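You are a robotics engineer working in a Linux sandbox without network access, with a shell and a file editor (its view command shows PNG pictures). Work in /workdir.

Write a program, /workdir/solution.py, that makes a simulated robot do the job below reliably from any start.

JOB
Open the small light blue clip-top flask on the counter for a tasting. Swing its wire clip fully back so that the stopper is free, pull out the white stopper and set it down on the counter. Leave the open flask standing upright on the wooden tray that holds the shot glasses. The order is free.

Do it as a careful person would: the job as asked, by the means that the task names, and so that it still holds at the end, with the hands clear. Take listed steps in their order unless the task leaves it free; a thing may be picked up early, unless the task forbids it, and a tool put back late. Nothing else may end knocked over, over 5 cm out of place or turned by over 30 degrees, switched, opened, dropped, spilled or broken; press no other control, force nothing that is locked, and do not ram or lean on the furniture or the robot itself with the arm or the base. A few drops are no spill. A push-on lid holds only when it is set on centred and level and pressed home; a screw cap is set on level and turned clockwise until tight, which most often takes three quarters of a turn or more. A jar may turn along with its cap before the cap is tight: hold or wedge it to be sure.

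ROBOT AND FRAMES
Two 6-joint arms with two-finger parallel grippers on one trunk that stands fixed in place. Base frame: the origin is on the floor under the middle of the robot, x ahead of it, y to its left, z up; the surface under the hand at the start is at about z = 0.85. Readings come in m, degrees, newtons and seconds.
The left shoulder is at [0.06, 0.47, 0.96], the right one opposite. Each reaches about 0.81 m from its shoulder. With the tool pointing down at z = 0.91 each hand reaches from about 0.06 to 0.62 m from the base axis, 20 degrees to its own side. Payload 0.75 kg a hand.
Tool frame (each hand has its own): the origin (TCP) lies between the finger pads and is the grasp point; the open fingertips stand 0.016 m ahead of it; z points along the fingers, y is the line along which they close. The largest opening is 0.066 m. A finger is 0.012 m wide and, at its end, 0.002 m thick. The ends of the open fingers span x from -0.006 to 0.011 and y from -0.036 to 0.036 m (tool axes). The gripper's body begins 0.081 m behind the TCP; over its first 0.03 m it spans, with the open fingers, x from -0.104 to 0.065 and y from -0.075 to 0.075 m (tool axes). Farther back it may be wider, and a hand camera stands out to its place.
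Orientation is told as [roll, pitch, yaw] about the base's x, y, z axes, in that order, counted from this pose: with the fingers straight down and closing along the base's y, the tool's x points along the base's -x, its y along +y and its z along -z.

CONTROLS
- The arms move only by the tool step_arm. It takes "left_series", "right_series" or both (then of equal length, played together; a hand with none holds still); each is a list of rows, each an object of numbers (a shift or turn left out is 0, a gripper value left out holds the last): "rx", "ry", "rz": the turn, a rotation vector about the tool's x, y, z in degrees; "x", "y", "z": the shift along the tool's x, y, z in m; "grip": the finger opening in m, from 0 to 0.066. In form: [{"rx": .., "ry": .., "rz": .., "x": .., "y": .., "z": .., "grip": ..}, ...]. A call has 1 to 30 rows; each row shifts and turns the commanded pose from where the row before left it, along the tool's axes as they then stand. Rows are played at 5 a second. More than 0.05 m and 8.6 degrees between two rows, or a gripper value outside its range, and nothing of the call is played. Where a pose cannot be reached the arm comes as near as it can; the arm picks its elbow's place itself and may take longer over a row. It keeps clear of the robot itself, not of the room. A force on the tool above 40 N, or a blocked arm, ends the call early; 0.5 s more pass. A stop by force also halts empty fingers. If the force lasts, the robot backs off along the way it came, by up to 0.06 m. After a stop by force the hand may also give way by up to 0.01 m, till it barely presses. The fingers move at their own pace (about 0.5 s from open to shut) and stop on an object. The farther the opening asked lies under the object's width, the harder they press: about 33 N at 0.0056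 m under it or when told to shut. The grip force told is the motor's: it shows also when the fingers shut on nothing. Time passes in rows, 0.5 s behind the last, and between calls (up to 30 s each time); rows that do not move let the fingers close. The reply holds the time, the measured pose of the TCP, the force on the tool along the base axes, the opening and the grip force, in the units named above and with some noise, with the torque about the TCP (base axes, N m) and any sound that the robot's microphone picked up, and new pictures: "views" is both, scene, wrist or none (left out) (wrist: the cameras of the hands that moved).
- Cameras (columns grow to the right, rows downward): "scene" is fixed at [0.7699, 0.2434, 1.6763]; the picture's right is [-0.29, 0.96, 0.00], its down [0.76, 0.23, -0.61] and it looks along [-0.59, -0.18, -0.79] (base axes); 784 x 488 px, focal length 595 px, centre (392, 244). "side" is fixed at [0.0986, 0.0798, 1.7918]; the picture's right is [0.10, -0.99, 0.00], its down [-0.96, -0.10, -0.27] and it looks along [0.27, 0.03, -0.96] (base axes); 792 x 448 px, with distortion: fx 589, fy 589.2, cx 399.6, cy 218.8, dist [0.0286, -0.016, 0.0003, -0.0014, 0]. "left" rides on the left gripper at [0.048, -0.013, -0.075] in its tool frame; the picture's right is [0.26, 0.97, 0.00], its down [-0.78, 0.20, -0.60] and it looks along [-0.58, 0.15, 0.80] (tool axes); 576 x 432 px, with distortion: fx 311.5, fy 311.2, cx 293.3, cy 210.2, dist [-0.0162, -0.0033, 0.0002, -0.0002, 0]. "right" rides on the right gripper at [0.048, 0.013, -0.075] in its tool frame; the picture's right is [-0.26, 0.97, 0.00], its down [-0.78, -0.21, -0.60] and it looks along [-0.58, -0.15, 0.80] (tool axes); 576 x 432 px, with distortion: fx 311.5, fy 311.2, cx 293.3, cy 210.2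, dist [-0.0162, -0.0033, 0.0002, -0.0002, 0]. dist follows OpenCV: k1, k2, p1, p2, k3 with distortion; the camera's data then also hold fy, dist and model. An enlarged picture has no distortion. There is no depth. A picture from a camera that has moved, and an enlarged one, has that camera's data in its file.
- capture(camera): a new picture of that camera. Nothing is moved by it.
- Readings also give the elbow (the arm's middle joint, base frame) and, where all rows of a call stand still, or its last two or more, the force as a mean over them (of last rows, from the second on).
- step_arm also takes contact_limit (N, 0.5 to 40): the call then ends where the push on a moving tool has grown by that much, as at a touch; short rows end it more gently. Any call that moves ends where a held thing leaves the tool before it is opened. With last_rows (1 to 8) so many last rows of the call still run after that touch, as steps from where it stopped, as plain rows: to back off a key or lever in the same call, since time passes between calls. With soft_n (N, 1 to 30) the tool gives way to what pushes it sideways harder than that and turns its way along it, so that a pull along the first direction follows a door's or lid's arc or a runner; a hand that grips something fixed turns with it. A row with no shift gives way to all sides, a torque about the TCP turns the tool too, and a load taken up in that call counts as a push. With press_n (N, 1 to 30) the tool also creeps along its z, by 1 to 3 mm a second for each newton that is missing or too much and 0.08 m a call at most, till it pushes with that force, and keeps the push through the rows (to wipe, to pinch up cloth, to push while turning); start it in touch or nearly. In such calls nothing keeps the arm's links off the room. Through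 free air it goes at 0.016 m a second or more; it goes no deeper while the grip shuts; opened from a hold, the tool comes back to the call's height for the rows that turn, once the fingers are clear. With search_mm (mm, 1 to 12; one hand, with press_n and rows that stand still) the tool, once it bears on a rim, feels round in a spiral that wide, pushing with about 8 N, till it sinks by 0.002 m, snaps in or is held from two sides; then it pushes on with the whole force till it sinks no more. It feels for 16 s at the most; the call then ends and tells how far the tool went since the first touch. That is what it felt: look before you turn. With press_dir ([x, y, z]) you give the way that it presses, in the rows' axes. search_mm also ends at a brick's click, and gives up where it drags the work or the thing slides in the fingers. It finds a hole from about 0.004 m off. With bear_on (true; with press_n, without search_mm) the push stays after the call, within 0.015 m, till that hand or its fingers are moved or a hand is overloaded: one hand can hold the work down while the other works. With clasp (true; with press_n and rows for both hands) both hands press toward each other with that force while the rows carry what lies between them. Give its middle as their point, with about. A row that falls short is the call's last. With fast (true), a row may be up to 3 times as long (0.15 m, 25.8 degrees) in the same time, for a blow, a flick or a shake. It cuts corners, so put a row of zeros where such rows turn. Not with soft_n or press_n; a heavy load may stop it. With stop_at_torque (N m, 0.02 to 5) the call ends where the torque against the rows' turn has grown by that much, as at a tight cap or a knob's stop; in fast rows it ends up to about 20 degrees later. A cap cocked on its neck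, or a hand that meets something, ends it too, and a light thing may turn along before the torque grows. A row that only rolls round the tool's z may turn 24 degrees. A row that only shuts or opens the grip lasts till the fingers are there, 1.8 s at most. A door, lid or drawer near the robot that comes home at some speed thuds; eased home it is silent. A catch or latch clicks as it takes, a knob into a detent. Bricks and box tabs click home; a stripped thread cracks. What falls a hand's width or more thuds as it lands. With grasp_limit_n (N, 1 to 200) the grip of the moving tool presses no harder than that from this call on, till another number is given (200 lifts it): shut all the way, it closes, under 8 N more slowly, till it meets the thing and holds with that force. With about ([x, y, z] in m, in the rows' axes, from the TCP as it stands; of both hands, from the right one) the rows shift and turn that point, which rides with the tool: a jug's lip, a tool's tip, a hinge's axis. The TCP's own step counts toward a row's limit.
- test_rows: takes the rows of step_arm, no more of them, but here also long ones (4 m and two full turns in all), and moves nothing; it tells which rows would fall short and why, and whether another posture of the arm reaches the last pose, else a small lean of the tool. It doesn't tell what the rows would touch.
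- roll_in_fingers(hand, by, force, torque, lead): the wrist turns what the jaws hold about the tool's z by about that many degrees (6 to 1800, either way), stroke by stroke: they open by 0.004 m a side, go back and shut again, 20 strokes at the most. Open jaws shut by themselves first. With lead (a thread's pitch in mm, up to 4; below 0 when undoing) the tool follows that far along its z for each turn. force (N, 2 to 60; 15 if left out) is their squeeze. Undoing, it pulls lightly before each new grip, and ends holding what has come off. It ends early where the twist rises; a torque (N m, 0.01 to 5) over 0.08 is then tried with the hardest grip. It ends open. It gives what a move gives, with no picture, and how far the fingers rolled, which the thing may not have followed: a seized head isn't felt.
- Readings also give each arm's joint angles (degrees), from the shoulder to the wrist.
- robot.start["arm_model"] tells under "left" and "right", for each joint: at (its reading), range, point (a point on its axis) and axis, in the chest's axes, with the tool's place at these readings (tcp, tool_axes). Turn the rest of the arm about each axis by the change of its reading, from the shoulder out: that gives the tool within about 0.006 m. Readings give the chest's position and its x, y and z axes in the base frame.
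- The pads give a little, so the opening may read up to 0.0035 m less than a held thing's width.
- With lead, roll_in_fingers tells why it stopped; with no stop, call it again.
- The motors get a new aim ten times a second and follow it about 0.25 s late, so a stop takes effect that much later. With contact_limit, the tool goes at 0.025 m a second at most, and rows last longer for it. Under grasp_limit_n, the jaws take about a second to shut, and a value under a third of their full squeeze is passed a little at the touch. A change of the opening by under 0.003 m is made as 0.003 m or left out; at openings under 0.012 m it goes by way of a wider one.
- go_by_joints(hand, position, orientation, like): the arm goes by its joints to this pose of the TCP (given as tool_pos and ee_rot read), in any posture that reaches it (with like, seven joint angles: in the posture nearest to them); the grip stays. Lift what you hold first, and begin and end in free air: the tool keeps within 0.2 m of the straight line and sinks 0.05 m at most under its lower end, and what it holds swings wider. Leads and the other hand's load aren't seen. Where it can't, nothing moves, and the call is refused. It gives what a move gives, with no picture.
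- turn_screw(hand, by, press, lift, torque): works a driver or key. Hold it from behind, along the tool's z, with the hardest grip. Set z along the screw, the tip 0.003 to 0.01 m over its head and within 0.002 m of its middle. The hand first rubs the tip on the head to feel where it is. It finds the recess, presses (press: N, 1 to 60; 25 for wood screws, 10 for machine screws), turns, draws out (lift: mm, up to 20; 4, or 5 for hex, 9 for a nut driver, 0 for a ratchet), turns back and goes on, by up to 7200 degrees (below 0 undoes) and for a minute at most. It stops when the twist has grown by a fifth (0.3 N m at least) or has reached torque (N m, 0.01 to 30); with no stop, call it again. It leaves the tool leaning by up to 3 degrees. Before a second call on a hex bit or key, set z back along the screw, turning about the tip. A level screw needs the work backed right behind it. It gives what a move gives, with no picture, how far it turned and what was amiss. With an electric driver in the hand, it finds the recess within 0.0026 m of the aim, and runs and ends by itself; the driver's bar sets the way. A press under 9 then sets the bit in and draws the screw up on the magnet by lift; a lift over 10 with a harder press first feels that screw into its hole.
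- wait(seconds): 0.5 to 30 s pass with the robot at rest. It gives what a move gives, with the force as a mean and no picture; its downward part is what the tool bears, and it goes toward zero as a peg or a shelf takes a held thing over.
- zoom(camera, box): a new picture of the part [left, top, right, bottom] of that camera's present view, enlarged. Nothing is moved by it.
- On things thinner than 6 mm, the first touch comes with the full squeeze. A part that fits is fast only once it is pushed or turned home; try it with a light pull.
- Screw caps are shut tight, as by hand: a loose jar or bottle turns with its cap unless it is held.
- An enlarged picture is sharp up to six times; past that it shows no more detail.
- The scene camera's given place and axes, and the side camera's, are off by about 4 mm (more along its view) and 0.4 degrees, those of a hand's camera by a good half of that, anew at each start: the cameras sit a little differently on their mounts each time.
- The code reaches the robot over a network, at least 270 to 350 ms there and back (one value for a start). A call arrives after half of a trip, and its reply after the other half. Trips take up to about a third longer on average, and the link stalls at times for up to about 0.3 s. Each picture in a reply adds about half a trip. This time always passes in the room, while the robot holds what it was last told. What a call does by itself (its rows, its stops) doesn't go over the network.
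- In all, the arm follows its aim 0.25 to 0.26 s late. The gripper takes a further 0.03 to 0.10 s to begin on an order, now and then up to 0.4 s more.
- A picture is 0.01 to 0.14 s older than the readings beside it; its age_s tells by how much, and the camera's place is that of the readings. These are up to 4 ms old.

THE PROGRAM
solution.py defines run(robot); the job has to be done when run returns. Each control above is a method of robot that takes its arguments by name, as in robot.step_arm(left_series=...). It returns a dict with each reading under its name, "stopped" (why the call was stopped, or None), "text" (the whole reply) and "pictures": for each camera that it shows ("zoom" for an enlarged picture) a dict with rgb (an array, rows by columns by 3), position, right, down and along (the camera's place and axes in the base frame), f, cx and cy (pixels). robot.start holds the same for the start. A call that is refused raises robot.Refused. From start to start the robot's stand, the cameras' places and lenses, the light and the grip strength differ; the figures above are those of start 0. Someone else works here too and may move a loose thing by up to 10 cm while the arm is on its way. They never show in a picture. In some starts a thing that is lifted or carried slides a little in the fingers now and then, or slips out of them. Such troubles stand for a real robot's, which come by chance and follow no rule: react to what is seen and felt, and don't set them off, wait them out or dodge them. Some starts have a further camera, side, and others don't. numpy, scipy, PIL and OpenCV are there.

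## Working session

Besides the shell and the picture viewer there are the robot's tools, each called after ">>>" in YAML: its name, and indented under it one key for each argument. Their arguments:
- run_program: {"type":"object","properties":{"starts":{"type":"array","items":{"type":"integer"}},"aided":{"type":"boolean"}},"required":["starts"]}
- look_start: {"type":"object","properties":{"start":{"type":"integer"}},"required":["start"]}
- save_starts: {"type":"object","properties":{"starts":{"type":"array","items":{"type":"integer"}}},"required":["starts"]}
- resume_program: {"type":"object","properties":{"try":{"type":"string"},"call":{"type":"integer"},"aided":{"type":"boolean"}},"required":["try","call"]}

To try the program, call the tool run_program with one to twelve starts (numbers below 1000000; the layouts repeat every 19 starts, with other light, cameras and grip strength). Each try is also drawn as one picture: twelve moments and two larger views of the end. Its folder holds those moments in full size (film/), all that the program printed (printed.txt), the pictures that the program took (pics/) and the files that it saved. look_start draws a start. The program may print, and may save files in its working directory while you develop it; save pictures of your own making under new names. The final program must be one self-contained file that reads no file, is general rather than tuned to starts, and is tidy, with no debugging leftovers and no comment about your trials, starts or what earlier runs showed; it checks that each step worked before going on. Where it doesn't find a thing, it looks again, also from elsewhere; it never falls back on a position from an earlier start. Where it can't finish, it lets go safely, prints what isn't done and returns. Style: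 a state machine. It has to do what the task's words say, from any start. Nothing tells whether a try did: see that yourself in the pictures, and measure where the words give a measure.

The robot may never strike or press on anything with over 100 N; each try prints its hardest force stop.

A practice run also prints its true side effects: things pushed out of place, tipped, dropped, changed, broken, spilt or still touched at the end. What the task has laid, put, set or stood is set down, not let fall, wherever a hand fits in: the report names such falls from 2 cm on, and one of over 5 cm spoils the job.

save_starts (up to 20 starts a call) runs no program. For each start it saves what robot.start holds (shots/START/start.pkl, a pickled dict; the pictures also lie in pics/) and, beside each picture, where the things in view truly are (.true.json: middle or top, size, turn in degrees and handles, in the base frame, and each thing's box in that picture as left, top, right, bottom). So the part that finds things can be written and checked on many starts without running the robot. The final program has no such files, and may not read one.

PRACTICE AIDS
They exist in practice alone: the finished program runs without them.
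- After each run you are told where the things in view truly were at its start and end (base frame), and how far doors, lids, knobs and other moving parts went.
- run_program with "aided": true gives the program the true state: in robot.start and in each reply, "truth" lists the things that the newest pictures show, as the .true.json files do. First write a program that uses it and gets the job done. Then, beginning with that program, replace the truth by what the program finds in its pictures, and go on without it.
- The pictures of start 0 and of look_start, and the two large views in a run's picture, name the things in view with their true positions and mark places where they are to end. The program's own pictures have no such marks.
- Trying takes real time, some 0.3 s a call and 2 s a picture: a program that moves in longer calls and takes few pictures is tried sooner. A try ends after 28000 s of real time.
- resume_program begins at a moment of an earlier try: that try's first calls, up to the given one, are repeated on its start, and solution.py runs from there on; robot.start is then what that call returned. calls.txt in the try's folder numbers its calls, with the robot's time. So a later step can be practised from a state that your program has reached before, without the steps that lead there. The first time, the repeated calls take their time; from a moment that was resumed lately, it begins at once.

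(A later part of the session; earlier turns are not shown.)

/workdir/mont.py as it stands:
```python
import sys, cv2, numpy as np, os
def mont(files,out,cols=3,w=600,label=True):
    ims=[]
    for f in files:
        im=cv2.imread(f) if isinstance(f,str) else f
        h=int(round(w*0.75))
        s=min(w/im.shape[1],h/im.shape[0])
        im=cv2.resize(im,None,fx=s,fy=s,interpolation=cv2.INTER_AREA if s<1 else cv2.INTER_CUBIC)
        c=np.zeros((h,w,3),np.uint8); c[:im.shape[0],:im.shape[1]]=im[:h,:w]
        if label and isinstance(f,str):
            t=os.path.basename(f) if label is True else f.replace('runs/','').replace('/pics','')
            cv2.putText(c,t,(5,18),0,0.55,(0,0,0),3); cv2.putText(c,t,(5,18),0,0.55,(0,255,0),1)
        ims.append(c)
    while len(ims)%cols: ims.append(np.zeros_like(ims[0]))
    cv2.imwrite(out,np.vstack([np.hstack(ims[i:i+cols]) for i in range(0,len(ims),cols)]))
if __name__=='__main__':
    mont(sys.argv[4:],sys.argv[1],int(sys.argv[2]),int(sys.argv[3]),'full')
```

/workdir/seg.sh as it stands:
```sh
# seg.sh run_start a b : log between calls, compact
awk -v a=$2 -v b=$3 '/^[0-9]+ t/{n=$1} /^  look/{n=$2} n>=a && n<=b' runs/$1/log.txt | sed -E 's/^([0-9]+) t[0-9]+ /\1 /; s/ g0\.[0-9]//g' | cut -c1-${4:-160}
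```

```bash
cd /workdir && sh seg.sh 032_start31 17 112 170
```

```text
  look 17 l d [-4.0 0.1 -1.0] r [1.0 1.3 8.1] m 75 48 37 clip 0 tool [-4.4 -32.7 114.7] h90
STATE hold_neck call 17
18 L4 [458 -52 978] F[-12 14 1] w66.1 | f[436 -60 920] y-90 t0 c0.0 s[440 -60 991] 
  look 20 l d [-4.6 0.5 -3.0] r [0.3 0.3 -0.5] m 77 37 36 clip 0 tool [-5.9 7.8 118.3] h98
21 L2 [456 -60 975] F[-12 15 1] w66.1 | f[436 -60 920] y-90 t0 c0.0 s[440 -60 991] 
  look 23 l d [-0.5 -0.9 0.0] r [0.1 -0.0 -0.4] m 75 38 42 clip 0 tool [-2.7 14.6 115.0] h99
24 L2 [456 -62 976] F[-2 3 4] w15.5 g7.0 | f[437 -61 920] y-90 t0 c0.0 s[441 -61 992] 
25 L2 [456 -63 976] F[-9 8 2] w14.9 g25.6 | f[437 -61 920] y-90 t0 c0.0 s[441 -61 991] 
26 L2 [457 -63 976] F[3 -3 6] w14.9 g25.8 | f[437 -62 920] y-90 t0 c-0.0 s[441 -62 992] 
27 L2 [458 -63 976] F[-2 3 6] w14.9 g26.0 | f[437 -62 920] y-90 t0 c-0.0 s[441 -62 992] 
STATE present call 27
28 GO right 302 -268 1109 j 22 -27 0 116 31 66 -54 
  SIGHT 441 -60 850
  SPOT 388 -54 850 wish 410 -50 960
31 L5 [455 -61 1002] F[-1 -1 -10] w14.9 g26.5 | f[436 -58 945] y-89 t1 c-0.0 s[440 -58 1017] 
  look 33 l d [2.8 -5.7 3.3] r [1.7 -0.3 -0.1] m 71 29 21 clip 0 tool [-0.7 9.4 112.0] h98
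34 L2 [452 -57 1003] F[17 -17 -6] w14.9 g26.4 | f[433 -56 946] y-90 t2 c-0.0 s[437 -54 1018] 
35 L6 [403 -50 1006] F[16 -16 -6] w14.9 g26.1 | f[384 -46 949] y-99 t2 c-0.0 s[389 -45 1020] 
36 L2 [401 -50 1004] F[15 -15 -6] w14.9 g26.4 | f[383 -46 947] y-100 t2 c-0.0 s[388 -45 1018] 
  look 38 l d [-4.8 4.8 -4.1] r [0.9 -2.6 0.0] m 79 17 14 clip 0 tool [-4.0 14.8 116.2] h97
39 L3 [402 -56 988] F[-13 12 0] w14.9 g25.8 | f[380 -52 932] y-100 t5 c-0.0 s[389 -50 1003] 
40 L2 [402 -55 985] F[3 -2 4] w14.9 g26.3 | f[380 -53 929] y-99 t5 c-0.0 s[389 -50 1000] 
41 L2 [402 -55 983] F[4 -2 5] w14.9 g26.1 | f[380 -52 927] y-99 t5 c-0.0 s[388 -49 998] 
42 L2 [402 -56 980] F[2 -1 4] w14.9 g26.0 | f[380 -53 924] y-99 t5 c-0.0 s[388 -50 995] 
43 L2 [402 -55 977] F[2 -2 4] w14.9 g25.4 | f[380 -53 922] y-99 t5 c-0.0 s[388 -50 993] 
44 L2 [402 -56 977] F[-6 6 4] w14.9 g25.6 | f[380 -53 921] y-99 t5 c-0.0 s[389 -50 992] 
45 L2 [402 -56 977] F[0 -1 7] w14.9 g25.5 | f[380 -53 921] y-99 t5 c-0.0 s[389 -50 992] 
  SIGHT 390 -51 850
48 R2 [302 -269 1109] F[9 5 2] w58.0 | f[380 -53 921] y-99 t5 c-0.0 s[389 -50 992] 
49 R15 [390 -145 1029] F[2 1 8] w58.0 | f[380 -53 921] y-99 t5 c-0.0 s[389 -50 992] 
  look 51 r d [-11.7 9.2 -18.4] r [-5.3 2.5 -4.2] m 44 66 43 clip 0 tool [-16.9 106.5 188.5] h-88
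STATE release_catch call 51
52 R6 [352 -80 1008] F[-11 -11 -3] w58.0 | f[380 -53 921] y-99 t5 c-0.0 s[389 -51 992] 
  look 54 r d [6.0 0.0 9.7] r [-0.5 -1.5 0.1] m 48 61 45 clip 0 tool [30.4 41.8 162.7] h-89
55 R5 [360 -49 1017] F[-13 -13 -6] w58.0 | f[380 -53 921] y-99 t5 c-0.0 s[389 -51 992] 
  look 57 r d [3.0 -1.1 1.0] r [0.4 -0.1 -0.9] m 21 57 50 clip 0 tool [27.2 10.8 173.8] h-87
58 R2 [363 -49 1018] F[-12 -11 -5] w58.0 | f[380 -53 921] y-99 t5 c-0.0 s[389 -51 992] 
  look 60 r d [-0.6 -1.2 0.5] r [0.1 -0.1 -0.7] m 18 65 48 clip 0 tool [23.6 9.8 173.8] h-86
61 R2 [364 -49 1018] F[15 15 1] w58.0 | f[380 -53 921] y-99 t5 c-0.0 s[389 -51 992] 
  look 63 r d [0.2 0.5 -0.5] r [0.1 -0.2 -0.2] m 16 61 49 clip 0 tool [22.7 10.2 175.0] h-86
64 R2 [364 -49 1016] F[-1 0 5] w58.0 | f[380 -53 921] y-99 t5 c-0.0 s[389 -51 992] 
65 R2 [363 -48 1013] F[3 3 7] w58.0 | f[380 -53 921] y-99 t5 c-0.0 s[389 -51 992] 
66 R2 [364 -48 1012] F[4 4 10] w58.0 | f[380 -53 921] y-99 t5 c-0.0 s[389 -51 992] 
67 R2 [365 -47 1012] F[5 4 11] w58.0 | f[380 -53 921] y-99 t5 c-0.0 s[389 -51 992] 
68 R2 [365 -49 1006] F[4 2 8] w58.1 | f[380 -53 921] y-100 t4 c-0.0 s[388 -51 992] 
69 R2 [366 -48 1005] F[6 4 11] w58.0 | f[380 -53 921] y-99 t5 c-0.0 s[389 -50 992] 
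70 R2 [366 -48 1005] F[4 2 12] w58.0 | f[381 -53 921] y-99 t5 c-0.0 s[389 -50 992] 
71 L6 [404 -55 977] F[-1 -5 0] w14.9 g25.7 R6 [366 -48 1004] F[9 4 2] w58.7 g1.3 | f[381 -53 921] y-99 t5 c-0.0 s[390 -50 992] 
72 L3 [404 -55 977] F[-1 -5 -0] w14.9 g26.3 R3 [366 -48 1004] F[14 5 2] w59.0 g3.2 | f[381 -53 921] y-99 t5 c-0.0 s[390 -49 992] 
73 L3 [404 -55 977] F[-1 -8 1] w14.9 g26.1 R3 [366 -48 1004] F[14 3 3] w59.4 g3.4 | f[382 -53 921] y-99 t6 c-0.0 s[391 -49 992] 
74 L3 [405 -54 977] F[-5 -7 0] w14.8 g25.6 R3 [364 -46 1004] F[11 -2 -2] w59.9 g5.1 | f[384 -52 921] y-99 t4 c-0.0 s[390 -48 992] 
75 L3 [405 -54 977] F[-16 0 -1] w14.8 g25.8 R3 [364 -46 1004] F[13 -1 -1] w60.1 g5.3 | f[384 -52 921] y-98 t4 c-0.0 s[390 -48 992] 
76 L3 [406 -53 977] F[-16 -0 -0] w14.8 g25.6 R3 [364 -45 1005] F[17 0 0] w60.7 g6.6 | f[385 -52 921] y-97 t4 c0.0 s[389 -47 992] 
77 L3 [406 -53 977] F[-20 1 -1] w14.8 g25.8 R3 [363 -45 1005] F[20 1 2] w61.0 g7.7 | f[385 -52 921] y-97 t4 c0.0 s[389 -47 992] 
78 L3 [406 -53 977] F[-18 -2 -1] w14.8 g25.8 R3 [363 -45 1005] F[24 4 4] w61.7 g9.4 | f[387 -52 921] y-96 t4 c0.0 s[389 -47 992] 
79 L3 [406 -53 977] F[-16 -7 -1] w14.8 g25.7 R3 [363 -45 1005] F[24 -4 1] w62.3 g10.8 | f[387 -52 921] y-96 t4 c0.0 s[389 -47 992] 
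80 L3 [407 -53 977] F[-24 -2 -1] w14.8 g25.5 R3 [363 -45 1005] F[24 -6 -1] w62.5 g11.4 | f[387 -52 921] y-95 t4 c0.0 s[389 -47 992] 
81 L3 [407 -53 977] F[-23 -5 1] w14.8 g25.7 R3 [363 -45 1005] F[29 -2 1] w62.6 g11.4 | f[387 -52 921] y-95 t4 c0.0 s[390 -47 992] 
82 L3 [407 -53 977] F[-25 -4 1] w14.8 g25.5 R3 [363 -45 1005] F[23 -8 -2] w62.6 g12.0 | f[387 -52 921] y-94 t4 c0.0 s[390 -47 992] 
83 L3 [407 -53 977] F[-25 -9 2] w14.8 g25.5 R3 [363 -45 1005] F[32 -3 3] w62.6 g12.7 | f[388 -52 921] y-94 t4 c0.0 s[390 -47 992] 
84 L17 [407 -53 977] F[-3 1 -4] w14.2 g24.8 R17 [365 -46 1005] F[13 11 4] w58.7 | f[388 -51 921] y-92 t4 c0.0 s[390 -46 992] 
85 R6 [380 -96 1035] F[15 12 2] w58.1 | f[387 -51 921] y-92 t4 c0.0 s[390 -46 992] 
  look 87 l d [1.4 6.2 -2.1] r [-4.6 1.5 0.3] m 74 12 34 clip 0 tool [-3.1 18.9 116.5] h98
88 L4 [401 -61 983] F[17 -17 -6] w14.2 g24.3 | f[384 -53 926] y-93 t1 c0.0 s[386 -54 997] 
89 L2 [400 -60 979] F[1 -2 3] w14.2 g24.5 | f[383 -53 923] y-93 t1 c0.0 s[385 -53 994] 
90 L2 [399 -60 977] F[2 -2 5] w14.2 g24.5 | f[382 -52 921] y-93 t1 c0.0 s[385 -53 992] 
91 L2 [400 -60 976] F[1 -0 6] w14.2 g24.2 | f[382 -53 920] y-93 t1 c0.0 s[385 -53 992] 
92 L2 [400 -61 976] F[2 -2 6] w14.2 g24.2 | f[383 -53 920] y-93 t1 c0.0 s[385 -54 992] 
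  look 94 r d [-5.6 -5.6 -4.4] r [2.6 -3.5 5.1] m 26 65 45 clip 0 tool [-2.4 48.7 195.1] h-91
STATE hold_neck call 94
95 L6 [401 -60 977] F[3 -4 -2] w14.2 g24.5 | f[383 -53 920] y-93 t1 c0.0 s[386 -53 992] 
96 L2 [401 -60 977] F[2 -3 -3] w22.1 | f[384 -53 920] y-93 t0 c0.0 s[388 -53 991] 
97 L2 [401 -60 977] F[3 -3 -3] w66.1 | f[384 -53 920] y-93 t0 c0.0 s[388 -53 991] 
  look 99 l d [2.9 -5.4 3.7] r [-0.7 -1.9 0.3] m 70 32 42 clip 0 tool [-0.1 12.4 112.9] h97
100 L2 [401 -52 982] F[15 -16 -4] w66.1 | f[384 -53 920] y-93 t0 c0.0 s[388 -53 991] 
  look 102 l d [1.2 0.5 -0.4] r [-0.5 -0.1 0.0] m 69 44 39 clip 0 tool [0.8 5.5 118.8] h98
103 L3 [405 -62 980] F[-11 14 2] w66.1 | f[384 -53 920] y-93 t0 c0.0 s[388 -53 991] 
  look 105 l d [-1.1 0.3 -0.3] r [0.0 0.2 -0.3] m 68 30 38 clip 0 tool [-3.8 15.5 117.2] h98
106 L2 [404 -63 980] F[12 -11 -3] w66.1 | f[384 -53 920] y-93 t0 c0.0 s[388 -53 991] 
  look 108 l d [0.2 -0.4 0.2] r [0.0 -0.0 -0.2] m 67 34 38 clip 0 tool [-2.6 15.8 116.9] h98
109 L2 [403 -63 979] F[9 -9 -0] w12.8 g7.5 | f[384 -53 920] y-93 t0 c0.0 s[388 -53 991] 
110 L2 [403 -63 980] F[12 -13 1] w12.4 g23.3 | f[384 -53 920] y-93 t0 c0.0 s[388 -53 992] 
111 L2 [403 -64 979] F[2 -2 7] w12.4 g23.6 | f[385 -53 920] y-92 t0 c0.0 s[388 -54 991] 
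112 L2 [404 -63 979] F[0 1 7] w12.4 g24.0 | f[385 -53 920] y-92 t0 c0.0 s[388 -54 991] 
STATE present call 112
  SIGHT 389 -55 850
```

```bash
cd /workdir && sh seg.sh 032_start31 151 297 170
```

```text
  look 151 r d [-0.6 -2.7 -7.3] r [3.5 0.4 1.0] m 22 57 42 clip 15 tool [-0.6 48.8 199.5] h-92
STATE hold_body call 151
152 L6 [404 -70 980] F[3 -3 -2] w12.2 g23.3 | f[386 -58 920] y-91 t1 c13.3 s[388 -60 992] 
153 L2 [404 -70 980] F[2 -3 -1] w20.3 | f[388 -57 920] y-91 t1 c13.3 s[393 -57 992] 
154 L2 [404 -70 980] F[2 -3 -1] w66.1 | f[387 -57 920] y-91 t0 c13.3 s[390 -57 991] 
  look 156 l d [1.8 3.0 -0.6] r [0.8 1.4 4.6] m 77 28 35 clip 15 tool [-0.5 26.4 120.3] h93
157 L5 [396 -28 953] F[13 -14 -6] w66.1 | f[387 -57 920] y-91 t0 c13.3 s[390 -57 991] 
  look 159 l d [6.2 1.0 -0.1] r [-0.1 -1.6 0.3] m 77 41 37 clip 15 tool [9.5 -17.5 95.8] h97
160 L3 [405 -36 954] F[-12 12 2] w66.1 | f[387 -57 920] y-91 t0 c13.3 s[390 -57 991] 
161 L2 [406 -36 953] F[-11 12 4] w66.1 | f[387 -57 920] y-91 t0 c13.3 s[390 -57 991] 
  look 163 l d [-0.6 -1.5 0.7] r [-0.3 0.3 -0.3] m 73 35 39 clip 15 tool [-0.3 -10.4 94.5] h97
164 L2 [405 -38 954] F[-1 3 -6] w66.1 | f[387 -57 920] y-91 t0 c13.3 s[390 -57 991] 
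  look 166 l d [-0.1 0.6 -0.1] r [-0.1 0.2 -0.3] m 76 33 37 clip 15 tool [0.7 -7.9 95.6] h98
167 L2 [405 -39 955] F[2 -1 -2] w26.5 g7.7 | f[387 -57 920] y-91 t1 c13.3 s[392 -57 992] 
168 L2 [405 -39 955] F[7 -4 0] w25.9 g25.0 | f[388 -57 920] y-91 t0 c13.3 s[392 -57 992] 
169 L2 [405 -39 954] F[0 1 5] w25.9 g25.7 | f[388 -57 920] y-91 t0 c13.3 s[391 -57 992] 
170 L2 [406 -39 954] F[2 -3 7] w25.9 g24.9 | f[388 -57 920] y-91 t0 c13.3 s[392 -57 992] 
STATE swing_clip call 170
171 R2 [384 -98 1032] F[10 8 -2] w40.1 | f[388 -57 920] y-91 t0 c13.3 s[392 -57 991] 
172 R3 [386 -85 1012] F[4 1 9] w40.1 | f[388 -57 920] y-91 t0 c13.3 s[392 -57 991] 
  look 174 r d [-0.3 -3.6 5.0] r [-3.9 0.1 -0.0] m 52 66 45 clip 13 tool [-1.4 34.6 171.7] h-90
175 R3 [364 -73 1006] F[16 12 0] w40.1 | f[388 -57 920] y-91 t0 c13.3 s[392 -57 991] 
176 R2 [363 -73 1004] F[3 3 7] w40.1 | f[388 -57 920] y-91 t0 c13.3 s[392 -57 991] 
177 R2 [364 -73 1003] F[3 0 9] w40.0 | f[388 -57 920] y-90 t0 c13.3 s[392 -57 992] 
178 R2 [365 -72 1003] F[3 1 12] w39.8 | f[389 -57 920] y-90 t1 c13.3 s[393 -56 992] 
179 R3 [362 -73 1003] F[-1 0 -10] w40.1 | f[388 -57 920] y-90 t1 c13.3 s[392 -57 992] 
180 R3 [357 -73 1005] F[16 11 0] w40.1 | f[388 -57 920] y-90 t1 c14.6 s[392 -57 992] 
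181 R3 [351 -74 1003] F[15 11 0] w40.1 | f[388 -57 920] y-90 t1 c25.8 s[392 -57 992] 
182 R3 [345 -69 997] F[2 0 7] w40.1 | f[388 -57 920] y-90 t0 c39.0 s[392 -57 992] 
183 R3 [341 -64 992] F[3 1 7] w40.1 | f[388 -57 920] y-90 t0 c44.6 s[392 -57 992] 
184 R3 [338 -64 986] F[4 1 7] w40.1 | f[388 -57 920] y-90 t0 c57.4 s[392 -57 992] 
185 R3 [336 -63 980] F[4 0 7] w40.1 | f[388 -57 920] y-90 t0 c69.1 s[392 -57 992] 
186 R3 [335 -63 976] F[3 -1 9] w40.0 | f[388 -57 920] y-90 t0 c75.4 s[392 -57 992] 
187 R3 [335 -63 976] F[1 -2 15] w39.6 | f[388 -57 920] y-90 t0 c76.0 s[392 -57 992] 
188 R2 [336 -62 975] F[3 3 10] w40.1 | f[389 -57 920] y-90 t0 c76.3 s[392 -57 992] 
189 R2 [336 -61 974] F[5 3 11] w40.1 | f[388 -57 920] y-90 t0 c76.7 s[392 -57 991] 
190 R2 [336 -61 973] F[4 2 10] w40.1 | f[388 -57 920] y-90 t0 c76.9 s[392 -57 991] 
191 R7 [384 -86 1017] F[-14 -9 -5] w40.1 | f[388 -58 920] y-89 t0 c77.3 s[391 -58 992] 
  look 193 r d [1.3 -5.2 2.3] r [-0.6 0.6 3.9] m 52 75 55 clip 76 tool [4.0 30.1 173.7] h-95
STATE swing_clip call 193
194 R2 [384 -86 1017] F[-13 -8 -4] w40.1 | f[388 -58 920] y-89 t0 c77.2 s[391 -58 991] 
195 R2 [388 -90 1021] F[-12 -8 -4] w40.1 | f[388 -58 920] y-89 t0 c77.2 s[391 -58 991] 
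  look 197 r d [0.3 -1.3 -1.2] r [-0.9 -0.5 -5.8] m 56 74 53 clip 78 tool [-3.0 34.6 178.4] h-84
198 R5 [342 -66 994] F[16 12 1] w40.1 | f[388 -58 920] y-89 t0 c77.2 s[392 -58 991] 
199 R2 [341 -67 988] F[-0 -2 4] w40.1 | f[388 -58 920] y-89 t0 c77.1 s[392 -58 991] 
200 R2 [340 -67 987] F[11 11 -0] w40.1 | f[388 -58 920] y-89 t0 c77.1 s[392 -58 991] 
201 R2 [339 -68 984] F[15 12 0] w40.1 | f[388 -58 920] y-89 t0 c77.1 s[392 -58 991] 
202 R2 [338 -68 981] F[13 11 2] w40.1 | f[388 -58 920] y-89 t0 c77.1 s[392 -58 991] 
203 R2 [338 -68 977] F[-2 -3 2] w40.1 | f[388 -58 920] y-89 t0 c77.1 s[392 -58 991] 
204 R2 [338 -68 977] F[4 1 6] w40.1 | f[388 -58 920] y-89 t0 c77.1 s[392 -58 991] 
205 R2 [337 -67 975] F[4 4 8] w40.1 | f[388 -58 920] y-89 t0 c77.4 s[391 -58 991] 
206 R2 [337 -67 975] F[5 2 11] w40.1 | f[388 -58 920] y-89 t0 c77.4 s[391 -58 991] 
207 R2 [337 -67 974] F[2 1 11] w40.0 | f[388 -58 920] y-89 t0 c77.5 s[391 -58 991] 
208 R2 [337 -67 974] F[-0 -1 9] w40.0 | f[388 -58 920] y-89 t0 c77.6 s[392 -58 991] 
209 R2 [338 -65 974] F[2 2 9] w40.3 | f[388 -58 920] y-89 t0 c77.6 s[391 -58 991] 
210 R7 [383 -91 1020] F[-12 -9 -5] w40.1 | f[387 -58 920] y-89 t0 c78.1 s[391 -58 992] 
  look 212 r d [-0.6 -0.2 1.3] r [0.2 -0.2 2.3] m 62 73 53 clip 78 tool [1.8 34.9 176.7] h-91
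STATE hold_body call 212
213 L5 [406 -40 955] F[2 -1 0] w25.7 g24.1 | f[388 -58 921] y-89 t1 c77.5 s[391 -58 992] 
214 L2 [406 -40 955] F[2 -2 0] w33.7 | f[389 -58 920] y-88 t0 c77.1 s[393 -58 991] 
215 L2 [405 -39 954] F[-1 3 -2] w65.7 | f[389 -58 920] y-87 t0 c77.1 s[392 -58 991] 
  look 217 l d [1.5 -0.4 -1.3] r [2.0 1.1 3.4] m 75 41 53 clip 78 tool [0.8 -5.4 97.2] h95
218 L2 [403 -27 949] F[13 -13 -8] w65.7 | f[389 -58 920] y-87 t0 c77.1 s[392 -58 991] 
  look 220 l d [1.0 0.7 0.2] r [-0.0 -0.3 -0.2] m 75 49 53 clip 78 tool [2.7 -17.7 92.1] h98
221 L2 [406 -35 949] F[-10 14 3] w65.7 | f[389 -58 920] y-87 t0 c77.1 s[392 -58 991] 
  look 223 l d [-1.1 -0.3 -0.2] r [-0.1 0.0 -0.1] m 73 41 54 clip 78 tool [-0.5 -9.2 91.8] h98
224 L2 [407 -38 950] F[-6 4 3] w26.5 g6.8 | f[390 -58 920] y-87 t0 c77.1 s[394 -58 992] 
225 L2 [407 -38 950] F[-8 8 3] w26.1 g25.6 | f[390 -58 920] y-87 t0 c77.1 s[394 -58 992] 
226 L2 [407 -38 950] F[-0 0 6] w26.1 g25.1 | f[391 -59 920] y-87 t0 c77.2 s[394 -59 991] 
227 L2 [408 -38 950] F[1 0 8] w25.9 g25.5 | f[391 -59 920] y-87 t0 c77.2 s[395 -59 991] 
STATE swing_clip call 227
228 R2 [384 -91 1020] F[-12 -9 -4] w40.1 | f[391 -59 920] y-87 t0 c77.2 s[395 -59 991] 
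229 R2 [384 -91 1022] F[-16 -9 -5] w40.1 | f[391 -59 920] y-87 t0 c77.2 s[395 -59 991] 
  look 231 r d [4.1 -1.0 -0.0] r [-0.5 0.7 2.7] m 64 74 52 clip 77 tool [6.9 34.0 177.9] h-94
232 R5 [345 -71 996] F[15 13 1] w40.1 | f[391 -59 920] y-87 t0 c77.2 s[395 -59 991] 
233 R2 [344 -72 991] F[3 1 7] w40.1 | f[391 -59 920] y-87 t0 c77.2 s[395 -59 991] 
234 R2 [343 -73 987] F[15 13 -0] w40.1 | f[391 -59 920] y-87 t0 c77.2 s[395 -59 991] 
235 R2 [343 -73 987] F[15 12 0] w40.1 | f[391 -59 920] y-87 t0 c77.2 s[395 -59 991] 
236 R2 [342 -73 985] F[13 11 2] w40.1 | f[391 -59 920] y-87 t0 c77.2 s[395 -59 991] 
237 R2 [341 -72 983] F[6 3 6] w40.1 | f[391 -59 920] y-87 t0 c77.2 s[395 -59 991] 
238 R2 [341 -72 979] F[3 2 8] w40.1 | f[391 -59 920] y-86 t0 c78.2 s[395 -59 991] 
239 R2 [340 -72 976] F[2 1 7] w40.1 | f[391 -59 920] y-86 t0 c84.6 s[395 -59 991] 
240 R2 [340 -72 975] F[5 4 9] w40.0 | f[391 -59 920] y-86 t0 c85.0 s[394 -59 991] 
241 R2 [340 -72 974] F[2 4 10] w40.1 | f[391 -59 920] y-86 t0 c85.0 s[394 -59 991] 
242 R2 [340 -71 973] F[-0 1 7] w40.1 | f[391 -59 920] y-86 t0 c85.0 s[394 -59 991] 
243 R2 [340 -70 973] F[3 2 9] w40.1 | f[391 -59 920] y-86 t0 c85.0 s[394 -59 991] 
244 R7 [392 -92 1022] F[-16 -10 -5] w40.1 | f[391 -60 920] y-86 t0 c85.0 s[394 -59 991] 
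  look 246 r d [-0.0 -0.4 -1.2] r [0.2 -0.2 -0.1] m 56 77 57 clip 85 tool [-0.9 35.3 179.6] h-90
STATE carry call 246
247 R7 [381 -146 1071] F[16 10 4] w40.1 | f[391 -59 920] y-86 t0 c85.0 s[394 -59 991] 
248 GO right 302 -267 1111 j 22 -27 0 115 32 67 -55 
  SIGHT 396 -60 850
251 L8 [407 -34 1026] F[1 -0 -11] w25.9 g24.7 | f[393 -52 991] y-85 t2 c85.0 s[397 -54 1063] 
  look 253 l d [0.5 2.1 -1.1] r [0.4 -0.0 0.0] m 76 50 16 clip 85 tool [0.5 -6.8 92.8] h98
254 L2 [404 -38 1032] F[-1 0 -8] w25.9 g24.8 | f[390 -55 997] y-86 t1 c85.0 s[394 -57 1069] 
255 L16 [431 131 1034] F[15 -12 -5] w25.9 g24.3 | f[421 108 1003] y-73 t0 c85.0 s[425 108 1074] 
  TRAY 486 200 850 0 0.43
258 L5 [432 132 996] F[2 -0 5] w25.9 g24.9 | f[422 108 967] y-73 t1 c85.0 s[425 109 1039] 
  look 260 l d [-0.3 0.7 -1.0] r [-0.3 0.2 0.1] m 75 50 17 clip 85 tool [0.3 -6.2 93.8] h98
261 L3 [431 131 976] F[2 1 6] w25.9 g25.0 | f[421 105 949] y-73 t1 c85.0 s[424 107 1020] 
262 L2 [431 131 973] F[3 0 5] w25.9 g25.1 | f[421 106 946] y-73 t1 c85.0 s[424 107 1018] 
263 L2 [432 131 970] F[2 -2 5] w25.9 g24.8 | f[421 106 943] y-73 t1 c85.0 s[424 107 1015] 
264 L2 [431 131 966] F[-0 -1 4] w25.9 g25.4 | f[420 106 939] y-73 t1 c85.0 s[423 107 1011] 
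265 L2 [431 131 963] F[2 -2 6] w25.9 g25.3 | f[421 106 937] y-73 t1 c85.0 s[423 107 1008] 
266 L2 [431 131 961] F[2 -2 5] w25.9 g25.2 | f[421 105 934] y-73 t1 c85.0 s[424 107 1006] 
267 L2 [432 131 958] F[2 -2 5] w25.9 g25.0 | f[421 105 931] y-73 t1 c85.0 s[424 107 1003] 
268 L2 [432 131 955] F[1 -0 7] w25.9 g25.0 | f[422 105 929] y-73 t1 c85.0 s[424 106 1001] 
269 L2 [432 131 955] F[1 -2 8] w25.9 g24.9 | f[421 105 929] y-73 t1 c85.0 s[424 107 1001] 
270 L2 [433 131 955] F[2 -1 10] w25.9 g25.0 | f[422 104 929] y-73 t0 c85.0 s[425 106 1001] 
271 L2 [434 130 954] F[0 -0 12] w25.9 g24.8 | f[422 104 929] y-73 t0 c85.0 s[426 105 1000] 
  SIGHT 425 106 859
STATE pull_stopper call 273
  SIGHT 425 105 859
276 R2 [302 -269 1110] F[10 2 3] w40.1 | f[423 104 929] y-73 t0 c85.0 s[426 105 1000] 
277 R24 [401 35 1050] F[4 2 8] w40.1 | f[423 104 929] y-73 t0 c85.0 s[426 105 1000] 
  look 279 r d [-6.9 20.0 -10.9] r [0.0 -4.3 0.1] m 15 77 8 clip 85 tool [45.0 79.9 203.1] h-128
280 R6 [405 90 1014] F[-13 -16 -0] w40.1 | f[423 104 929] y-73 t0 c85.0 s[426 105 1000] 
  look 282 r d [0.0 0.0 0.0] r [0.0 0.0 0.0] m 15 77 8 clip 85 tool [23.5 28.8 166.7] h-128
TROUBLE pull_stopper the right camera does not make out the clip
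STATE recover call 282
283 L5 [434 130 955] F[4 -2 -0] w25.9 g25.1 R5 [404 90 1013] F[2 1 -0] w40.1 | f[423 104 929] y-73 t0 c85.0 s[426 105 1001] 
284 R2 [404 90 1014] F[3 4 -1] w40.1 | f[423 104 929] y-73 t0 c85.0 s[426 105 1001] 
285 R2 [405 90 1013] F[-3 -4 -3] w48.2 | f[423 104 929] y-73 t0 c85.0 s[426 105 1001] 
286 R2 [404 90 1013] F[2 4 0] w66.1 | f[423 104 929] y-73 t0 c85.0 s[426 105 1001] 
287 R8 [376 24 1070] F[11 15 -2] w66.1 | f[423 104 929] y-73 t0 c85.0 s[426 105 1001] 
288 GO right 303 -268 1112 j 22 -27 0 115 32 66 -54 
289 L2 [434 130 955] F[11 -5 -8] w25.9 g24.4 | f[424 104 929] y-72 t0 c85.0 s[427 105 1000] 
290 L2 [434 131 954] F[-1 -2 6] w25.9 g25.3 | f[424 104 929] y-72 t1 c85.0 s[427 105 1001] 
291 L2 [434 131 954] F[-5 0 8] w25.9 g24.1 | f[424 104 929] y-72 t1 c85.0 s[427 106 1001] 
292 L2 [435 131 954] F[-4 1 11] w25.9 g24.6 | f[424 104 929] y-72 t0 c85.0 s[427 105 1000] 
293 L5 [435 131 954] F[1 -2 -1] w25.9 g24.4 | f[425 104 929] y-72 t0 c85.0 s[428 105 1001] 
294 L2 [435 131 954] F[4 -1 -3] w33.8 | f[425 104 929] y-71 t0 c85.0 s[428 105 1000] 
295 L2 [435 131 954] F[4 -1 -2] w65.9 | f[425 104 929] y-71 t0 c85.0 s[428 105 1000] 
296 L11 [392 192 1070] F[-0 -3 -11] w65.9 | f[425 104 929] y-71 t0 c85.0 s[428 105 1000] 
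297 GO left 300 267 1104 j 22 -27 0 116 32 66 -55 
STATE survey call 297
```

```bash
cd /workdir && sh seg.sh 032_start32 133 182 170; sh seg.sh 032_start30 146 190 170; grep -h "look" runs/032_start32/log.txt | tail -14;  grep -h "look" runs/032_start31/log.txt | tail -1; python3 mont.py tmp/m.png 4 450 runs/032_start32/look181.png runs/032_start30/look185.png runs/032_start31/look282.png runs/032_start31/look443.png
```

```text
136 R2 [302 -268 1110] F[11 6 8] w40.1 | f[416 106 929] y-80 t1 c83.4 s[420 106 1001] 
137 R24 [398 35 1060] F[4 3 7] w40.1 | f[416 106 929] y-80 t0 c83.4 s[420 106 1001] 
  look 139 r d [-4.7 1.9 -4.5] r [-3.1 -0.0 0.2] m 53 81 52 clip 85 tool [28.0 68.0 202.1] h-116
140 R5 [406 70 1026] F[-12 -18 -3] w40.1 | f[416 106 929] y-80 t0 c83.4 s[420 106 1001] 
  look 142 r d [0.2 1.2 0.9] r [0.7 -0.7 5.6] m 56 79 60 clip 82 tool [18.5 31.6 169.6] h-121
143 R5 [415 99 1005] F[-14 -20 -4] w40.1 | f[416 106 929] y-80 t0 c83.4 s[420 106 1001] 
144 R2 [416 100 1009] F[9 10 -3] w40.1 | f[416 106 929] y-80 t0 c83.4 s[420 106 1001] 
  look 146 r d [0.8 1.6 0.2] r [0.3 0.1 -0.0] m 45 69 59 clip 82 tool [4.1 5.8 152.9] h-122
147 R2 [416 99 1009] F[1 2 -3] w18.7 g6.0 | f[416 106 929] y-80 t0 c83.4 s[419 106 1001] 
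148 R2 [416 99 1009] F[2 2 -2] w18.2 g26.6 | f[416 106 929] y-80 t0 c83.4 s[419 106 1001] 
149 L3 [421 114 959] F[-4 -1 2] w25.7 g25.9 R3 [416 99 1009] F[-1 -2 -2] w18.2 g26.4 | f[416 106 929] y-79 t0 c83.4 s[419 106 1001] 
150 L3 [421 114 959] F[5 -2 4] w25.7 g26.1 R3 [416 99 1009] F[-2 -4 -4] w18.0 g26.3 | f[417 106 929] y-79 t1 c83.4 s[420 106 1001] 
151 L3 [421 114 959] F[-4 0 6] w25.7 g26.6 R3 [416 99 1009] F[2 3 -5] w18.0 g26.2 | f[417 106 929] y-79 t1 c83.4 s[420 106 1001] 
152 L3 [421 114 959] F[-3 -0 7] w25.7 g26.8 R3 [416 99 1009] F[-14 -19 -16] w18.0 g26.8 | f[416 106 929] y-79 t1 c83.4 s[420 106 1001] 
153 L3 [422 115 959] F[-1 0 9] w25.7 g26.6 R3 [417 102 1034] F[2 2 -6] w18.0 g26.3 | f[417 107 929] y-79 t0 c83.5 s[421 109 1026]  heard: pop
154 L6 [422 115 959] F[-1 -2 -4] w25.7 g26.2 R6 [417 102 1034] F[-0 -1 -2] w18.0 g26.1 | f[417 107 929] y-79 t0 c83.5 s[421 109 1026] 
STATE lay_stopper call 154
  SPOT 402 -58 850 wish 410 -50 960
155 R20 [404 -58 901] F[3 2 4] w18.0 g26.1 | f[417 107 929] y-79 t0 c83.5 s[411 -54 890] 
156 R2 [404 -57 899] F[4 -0 4] w18.0 g26.1 | f[417 107 929] y-79 t0 c83.5 s[411 -53 887] 
157 R2 [404 -57 897] F[2 1 5] w18.0 g26.5 | f[417 107 929] y-79 t0 c83.5 s[411 -53 885] 
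158 R2 [404 -57 893] F[0 1 5] w18.0 g26.6 | f[417 107 929] y-79 t0 c83.5 s[411 -53 881] 
159 R2 [405 -56 890] F[1 3 5] w18.0 g26.2 | f[417 108 929] y-79 t0 c83.5 s[412 -53 878] 
160 R2 [404 -57 887] F[0 2 5] w18.0 g26.1 | f[417 108 929] y-79 t0 c83.5 s[411 -54 875] 
161 R2 [405 -57 885] F[2 2 5] w18.0 g25.9 | f[417 108 929] y-79 t0 c83.5 s[411 -54 873] 
162 R2 [405 -57 881] F[1 2 5] w18.0 g26.3 | f[417 108 929] y-79 t0 c83.5 s[411 -53 869] 
163 R2 [404 -57 879] F[2 3 6] w18.0 g26.2 | f[417 108 929] y-79 t0 c83.5 s[411 -54 867] 
164 R2 [404 -57 876] F[1 3 5] w18.0 g25.9 | f[417 108 929] y-79 t0 c83.5 s[411 -53 863] 
165 R2 [405 -56 873] F[1 4 6] w18.0 g26.2 | f[417 108 929] y-79 t0 c83.5 s[411 -53 861] 
166 R2 [405 -56 870] F[2 4 5] w18.0 g26.4 | f[417 108 929] y-79 t0 c83.5 s[411 -53 858] 
167 R2 [405 -56 870] F[-1 1 6] w18.0 g26.5 | f[417 108 929] y-79 t0 c83.5 s[412 -53 858] 
168 R2 [405 -55 870] F[-1 0 10] w18.0 g25.7 | f[417 108 929] y-79 t0 c83.5 s[412 -52 858] 
169 R6 [405 -55 870] F[-3 -4 -2] w18.0 g26.3 | f[418 108 930] y-79 t1 c83.5 s[412 -52 858] 
170 R2 [405 -55 870] F[-3 -2 -0] w26.2 | f[418 108 930] y-79 t1 c83.5 s[412 -52 858] 
171 R2 [406 -55 871] F[-2 0 -1] w40.1 | f[418 108 930] y-79 t1 c83.5 s[412 -52 858] 
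172 R16 [374 -115 1069] F[-0 1 -10] w40.1 | f[419 108 930] y-79 t1 c83.6 s[412 -52 858] 
173 GO right 303 -267 1112 j 22 -27 0 115 32 66 -54 
  STOPPER 414 -60 860
STATE leave_flask call 175
176 L2 [424 117 959] F[2 -2 -3] w25.7 g26.1 | f[419 109 930] y-79 t0 c83.6 s[412 -52 858] 
177 L2 [424 118 958] F[0 -2 -4] w33.6 | f[420 109 929] y-79 t0 c83.6 s[412 -52 858] 
178 L2 [423 117 959] F[1 -2 -1] w65.8 | f[420 109 929] y-79 t0 c83.6 s[412 -52 858] 
179 L7 [415 156 961] F[14 -9 -5] w65.8 | f[420 109 929] y-79 t0 c83.6 s[412 -52 858] 
  look 181 l d [4.6 4.2 0.4] r [0.7 2.3 5.6] m 72 1 35 clip 0 tool [0.6 -46.5 99.6] h94
TROUBLE leave_flask the clip has not stayed back
STATE recover call 181
182 L3 [414 156 961] F[-2 -1 -4] w65.8 R3 [302 -269 1111] F[3 0 -1] w40.1 | f[420 109 929] y-79 t0 c83.6 s[412 -52 858] 
146 R2 [422 97 1015] F[4 7 -6] w39.8 | f[424 104 929] y-75 t0 c82.7 s[427 106 1001] 
  look 148 r d [0.4 2.2 -0.7] r [0.6 -0.1 -0.0] m 48 66 54 clip 82 tool [5.5 8.2 154.7] h-123
149 R2 [423 98 1011] F[-12 -15 0] w39.8 | f[424 104 929] y-75 t0 c82.7 s[427 106 1001] 
  look 151 r d [-0.2 -0.2 -0.1] r [0.3 -0.1 -0.0] m 56 67 55 clip 82 tool [4.2 6.9 151.0] h-123
152 R2 [424 98 1011] F[-10 -11 -0] w18.5 g7.9 | f[424 105 929] y-75 t0 c82.7 s[427 106 1000] 
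153 R2 [424 98 1011] F[-10 -12 -1] w18.0 g30.1 | f[424 105 929] y-75 t0 c82.7 s[427 106 1001] 
154 L7 [421 118 951] F[-4 -1 3] w25.7 g30.8 R7 [423 99 1012] F[1 2 -6] w18.0 g30.5 | f[424 105 930] y-75 t0 c82.8 s[427 106 1001] 
155 L3 [422 118 952] F[5 -4 4] w25.7 g30.4 R3 [424 99 1013] F[4 2 -8] w18.0 g30.2 | f[425 105 931] y-74 t0 c82.8 s[428 106 1002] 
156 L3 [422 119 950] F[4 -2 8] w25.7 g30.7 R3 [427 100 1024] F[1 0 -6] w18.0 g30.2 | f[425 106 929] y-74 t0 c82.8 s[430 108 1014]  heard: pop
157 L5 [422 119 950] F[-2 0 -3] w25.7 g30.6 R5 [427 100 1025] F[-1 0 -2] w18.0 g30.4 | f[425 106 929] y-74 t0 c82.8 s[431 108 1014] 
STATE lay_stopper call 157
  SPOT 402 -54 850 wish 410 -50 960
158 R20 [404 -52 902] F[2 1 5] w18.0 g30.1 | f[425 106 929] y-74 t0 c82.8 s[408 -44 892] 
159 R2 [404 -52 897] F[-4 -2 6] w18.0 g30.5 | f[425 106 929] y-74 t0 c82.8 s[409 -44 887] 
160 R2 [405 -51 895] F[-1 1 4] w18.0 g30.4 | f[425 106 929] y-74 t0 c82.8 s[409 -44 885] 
161 R2 [405 -51 894] F[1 3 4] w18.0 g30.9 | f[425 106 929] y-74 t0 c82.8 s[410 -43 884] 
162 R2 [406 -51 892] F[0 1 4] w18.0 g30.3 | f[425 106 929] y-74 t0 c82.8 s[410 -43 882] 
163 R2 [405 -52 889] F[1 2 5] w18.0 g30.5 | f[425 106 929] y-74 t0 c82.8 s[410 -44 879] 
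164 R2 [405 -52 885] F[0 1 5] w18.0 g30.4 | f[425 106 929] y-74 t0 c82.8 s[410 -44 876] 
165 R2 [404 -53 882] F[0 1 4] w18.0 g30.9 | f[425 106 929] y-74 t0 c82.8 s[409 -45 872] 
166 R2 [404 -53 879] F[1 1 4] w18.0 g30.2 | f[425 106 929] y-74 t0 c82.8 s[409 -45 870] 
167 R2 [404 -53 876] F[-2 -2 5] w18.0 g30.2 | f[425 106 929] y-74 t0 c82.8 s[409 -45 866] 
168 R2 [404 -53 872] F[-2 -1 4] w18.0 g30.0 | f[425 106 929] y-74 t0 c82.8 s[409 -45 863] 
169 R2 [404 -52 870] F[1 3 5] w18.0 g30.3 | f[425 106 929] y-74 t0 c82.8 s[409 -44 860] 
170 R2 [405 -52 868] F[-1 0 7] w18.0 g30.3 | f[425 106 929] y-74 t0 c82.8 s[409 -44 858] 
171 R2 [405 -52 868] F[-3 -2 8] w18.0 g30.3 | f[425 106 929] y-74 t0 c82.8 s[410 -43 858] 
172 R2 [405 -51 867] F[-2 -0 9] w18.0 g30.1 | f[425 106 929] y-74 t0 c82.8 s[410 -43 858] 
173 R6 [405 -51 868] F[-0 0 -2] w18.0 g30.2 | f[425 106 929] y-74 t0 c82.9 s[411 -43 859] 
174 R2 [405 -51 868] F[1 2 -3] w26.0 | f[425 106 929] y-74 t0 c82.9 s[410 -44 858] 
175 R2 [405 -51 868] F[1 2 -3] w40.0 | f[425 106 929] y-74 t0 c82.9 s[410 -44 858] 
176 R16 [373 -111 1072] F[1 1 -9] w40.0 | f[425 106 929] y-74 t0 c82.9 s[410 -44 858] 
177 GO right 303 -268 1111 j 22 -27 0 115 31 66 -54 
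  STOPPER 410 -42 860
STATE leave_flask call 179
180 L2 [422 119 950] F[-6 2 -2] w25.7 g30.1 | f[425 106 929] y-74 t0 c82.9 s[410 -44 858] 
181 L2 [422 119 950] F[-2 1 -1] w33.8 | f[425 106 929] y-74 t0 c82.9 s[410 -44 858] 
182 L2 [422 119 950] F[-3 2 -1] w65.8 | f[425 106 929] y-74 t0 c82.9 s[410 -44 858] 
183 L7 [407 155 951] F[12 -9 -5] w65.8 | f[425 106 929] y-74 t0 c82.9 s[410 -44 858] 
  look 185 l d [2.7 2.2 -1.5] r [2.2 1.8 6.1] m 76 5 58 clip 83 tool [3.6 -45.2 97.1] h94
186 L11 [372 218 1072] F[2 -4 -9] w65.8 | f[425 106 929] y-74 t0 c82.9 s[410 -44 858] 
187 GO left 300 270 1106 j 22 -28 0 117 32 66 -54 
END trims [0.0 -0.4 0.0 0.1 -0.1 0.2 0.2] [-0.1 0.0 0.0 -0.2 -0.1 0.1 0.1]
  look 146 r d [0.8 1.6 0.2] r [0.3 0.1 -0.0] m 45 69 59 clip 82 tool [4.1 5.8 152.9] h-122
  look 181 l d [4.6 4.2 0.4] r [0.7 2.3 5.6] m 72 1 35 clip 0 tool [0.6 -46.5 99.6] h94
  look 201 l d [0.4 16.4 13.0] r [0.2 -2.8 0.5] m 72 23 43 clip 0 tool [18.7 -68.1 107.7] h96
  look 205 l d [2.6 -3.6 -0.5] r [-0.8 -2.1 7.4] m 80 10 50 clip 78 tool [0.5 -41.3 116.0] h90
  look 208 l d [3.4 1.5 0.1] r [2.0 3.0 -2.3] m 66 7 42 clip 78 tool [5.0 -17.9 91.6] h101
  look 211 l d [0.7 -1.1 0.2] r [0.3 0.3 -0.7] m 67 5 44 clip 78 tool [2.2 -10.2 93.5] h102
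  look 221 l d [-2.7 -0.9 -2.7] r [1.1 -0.8 -0.1] m 75 19 17 clip 78 tool [0.4 -9.3 96.0] h101
  look 226 l d [-0.8 3.0 -1.1] r [0.0 0.9 -0.1] m 73 0 14 clip 78 tool [-1.2 -6.4 97.1] h102
  look 238 r d [-4.7 -9.7 7.0] r [0.2 -2.8 -1.0] m 66 1 55 clip 78 tool [-8.2 83.6 172.5] h-86
  look 242 r d [1.8 -1.3 2.1] r [-0.4 -1.1 -5.4] m 58 1 52 clip 80 tool [-0.7 36.1 174.5] h-83
  look 258 r d [-1.4 -2.5 0.7] r [-0.5 0.1 0.6] m 62 1 51 clip 84 tool [-0.5 33.5 175.3] h-91
  look 265 l d [0.7 -1.4 0.2] r [0.6 0.3 -0.2] m 71 0 11 clip 84 tool [-0.7 -7.3 96.8] h102
  look 272 l d [0.5 -0.8 0.3] r [0.4 0.4 -0.1] m 72 1 12 clip 84 tool [-0.6 -7.8 96.5] h102
  look 293 l d [11.0 -3.0 3.0] r [-1.4 1.3 4.5] m 75 3 47 clip 80 tool [13.5 -52.9 95.8] h99
  look 443 l d [4.6 1.8 1.0] r [1.3 0.9 4.4] m 79 3 55 clip 84 tool [3.0 -43.6 94.9] h92
```

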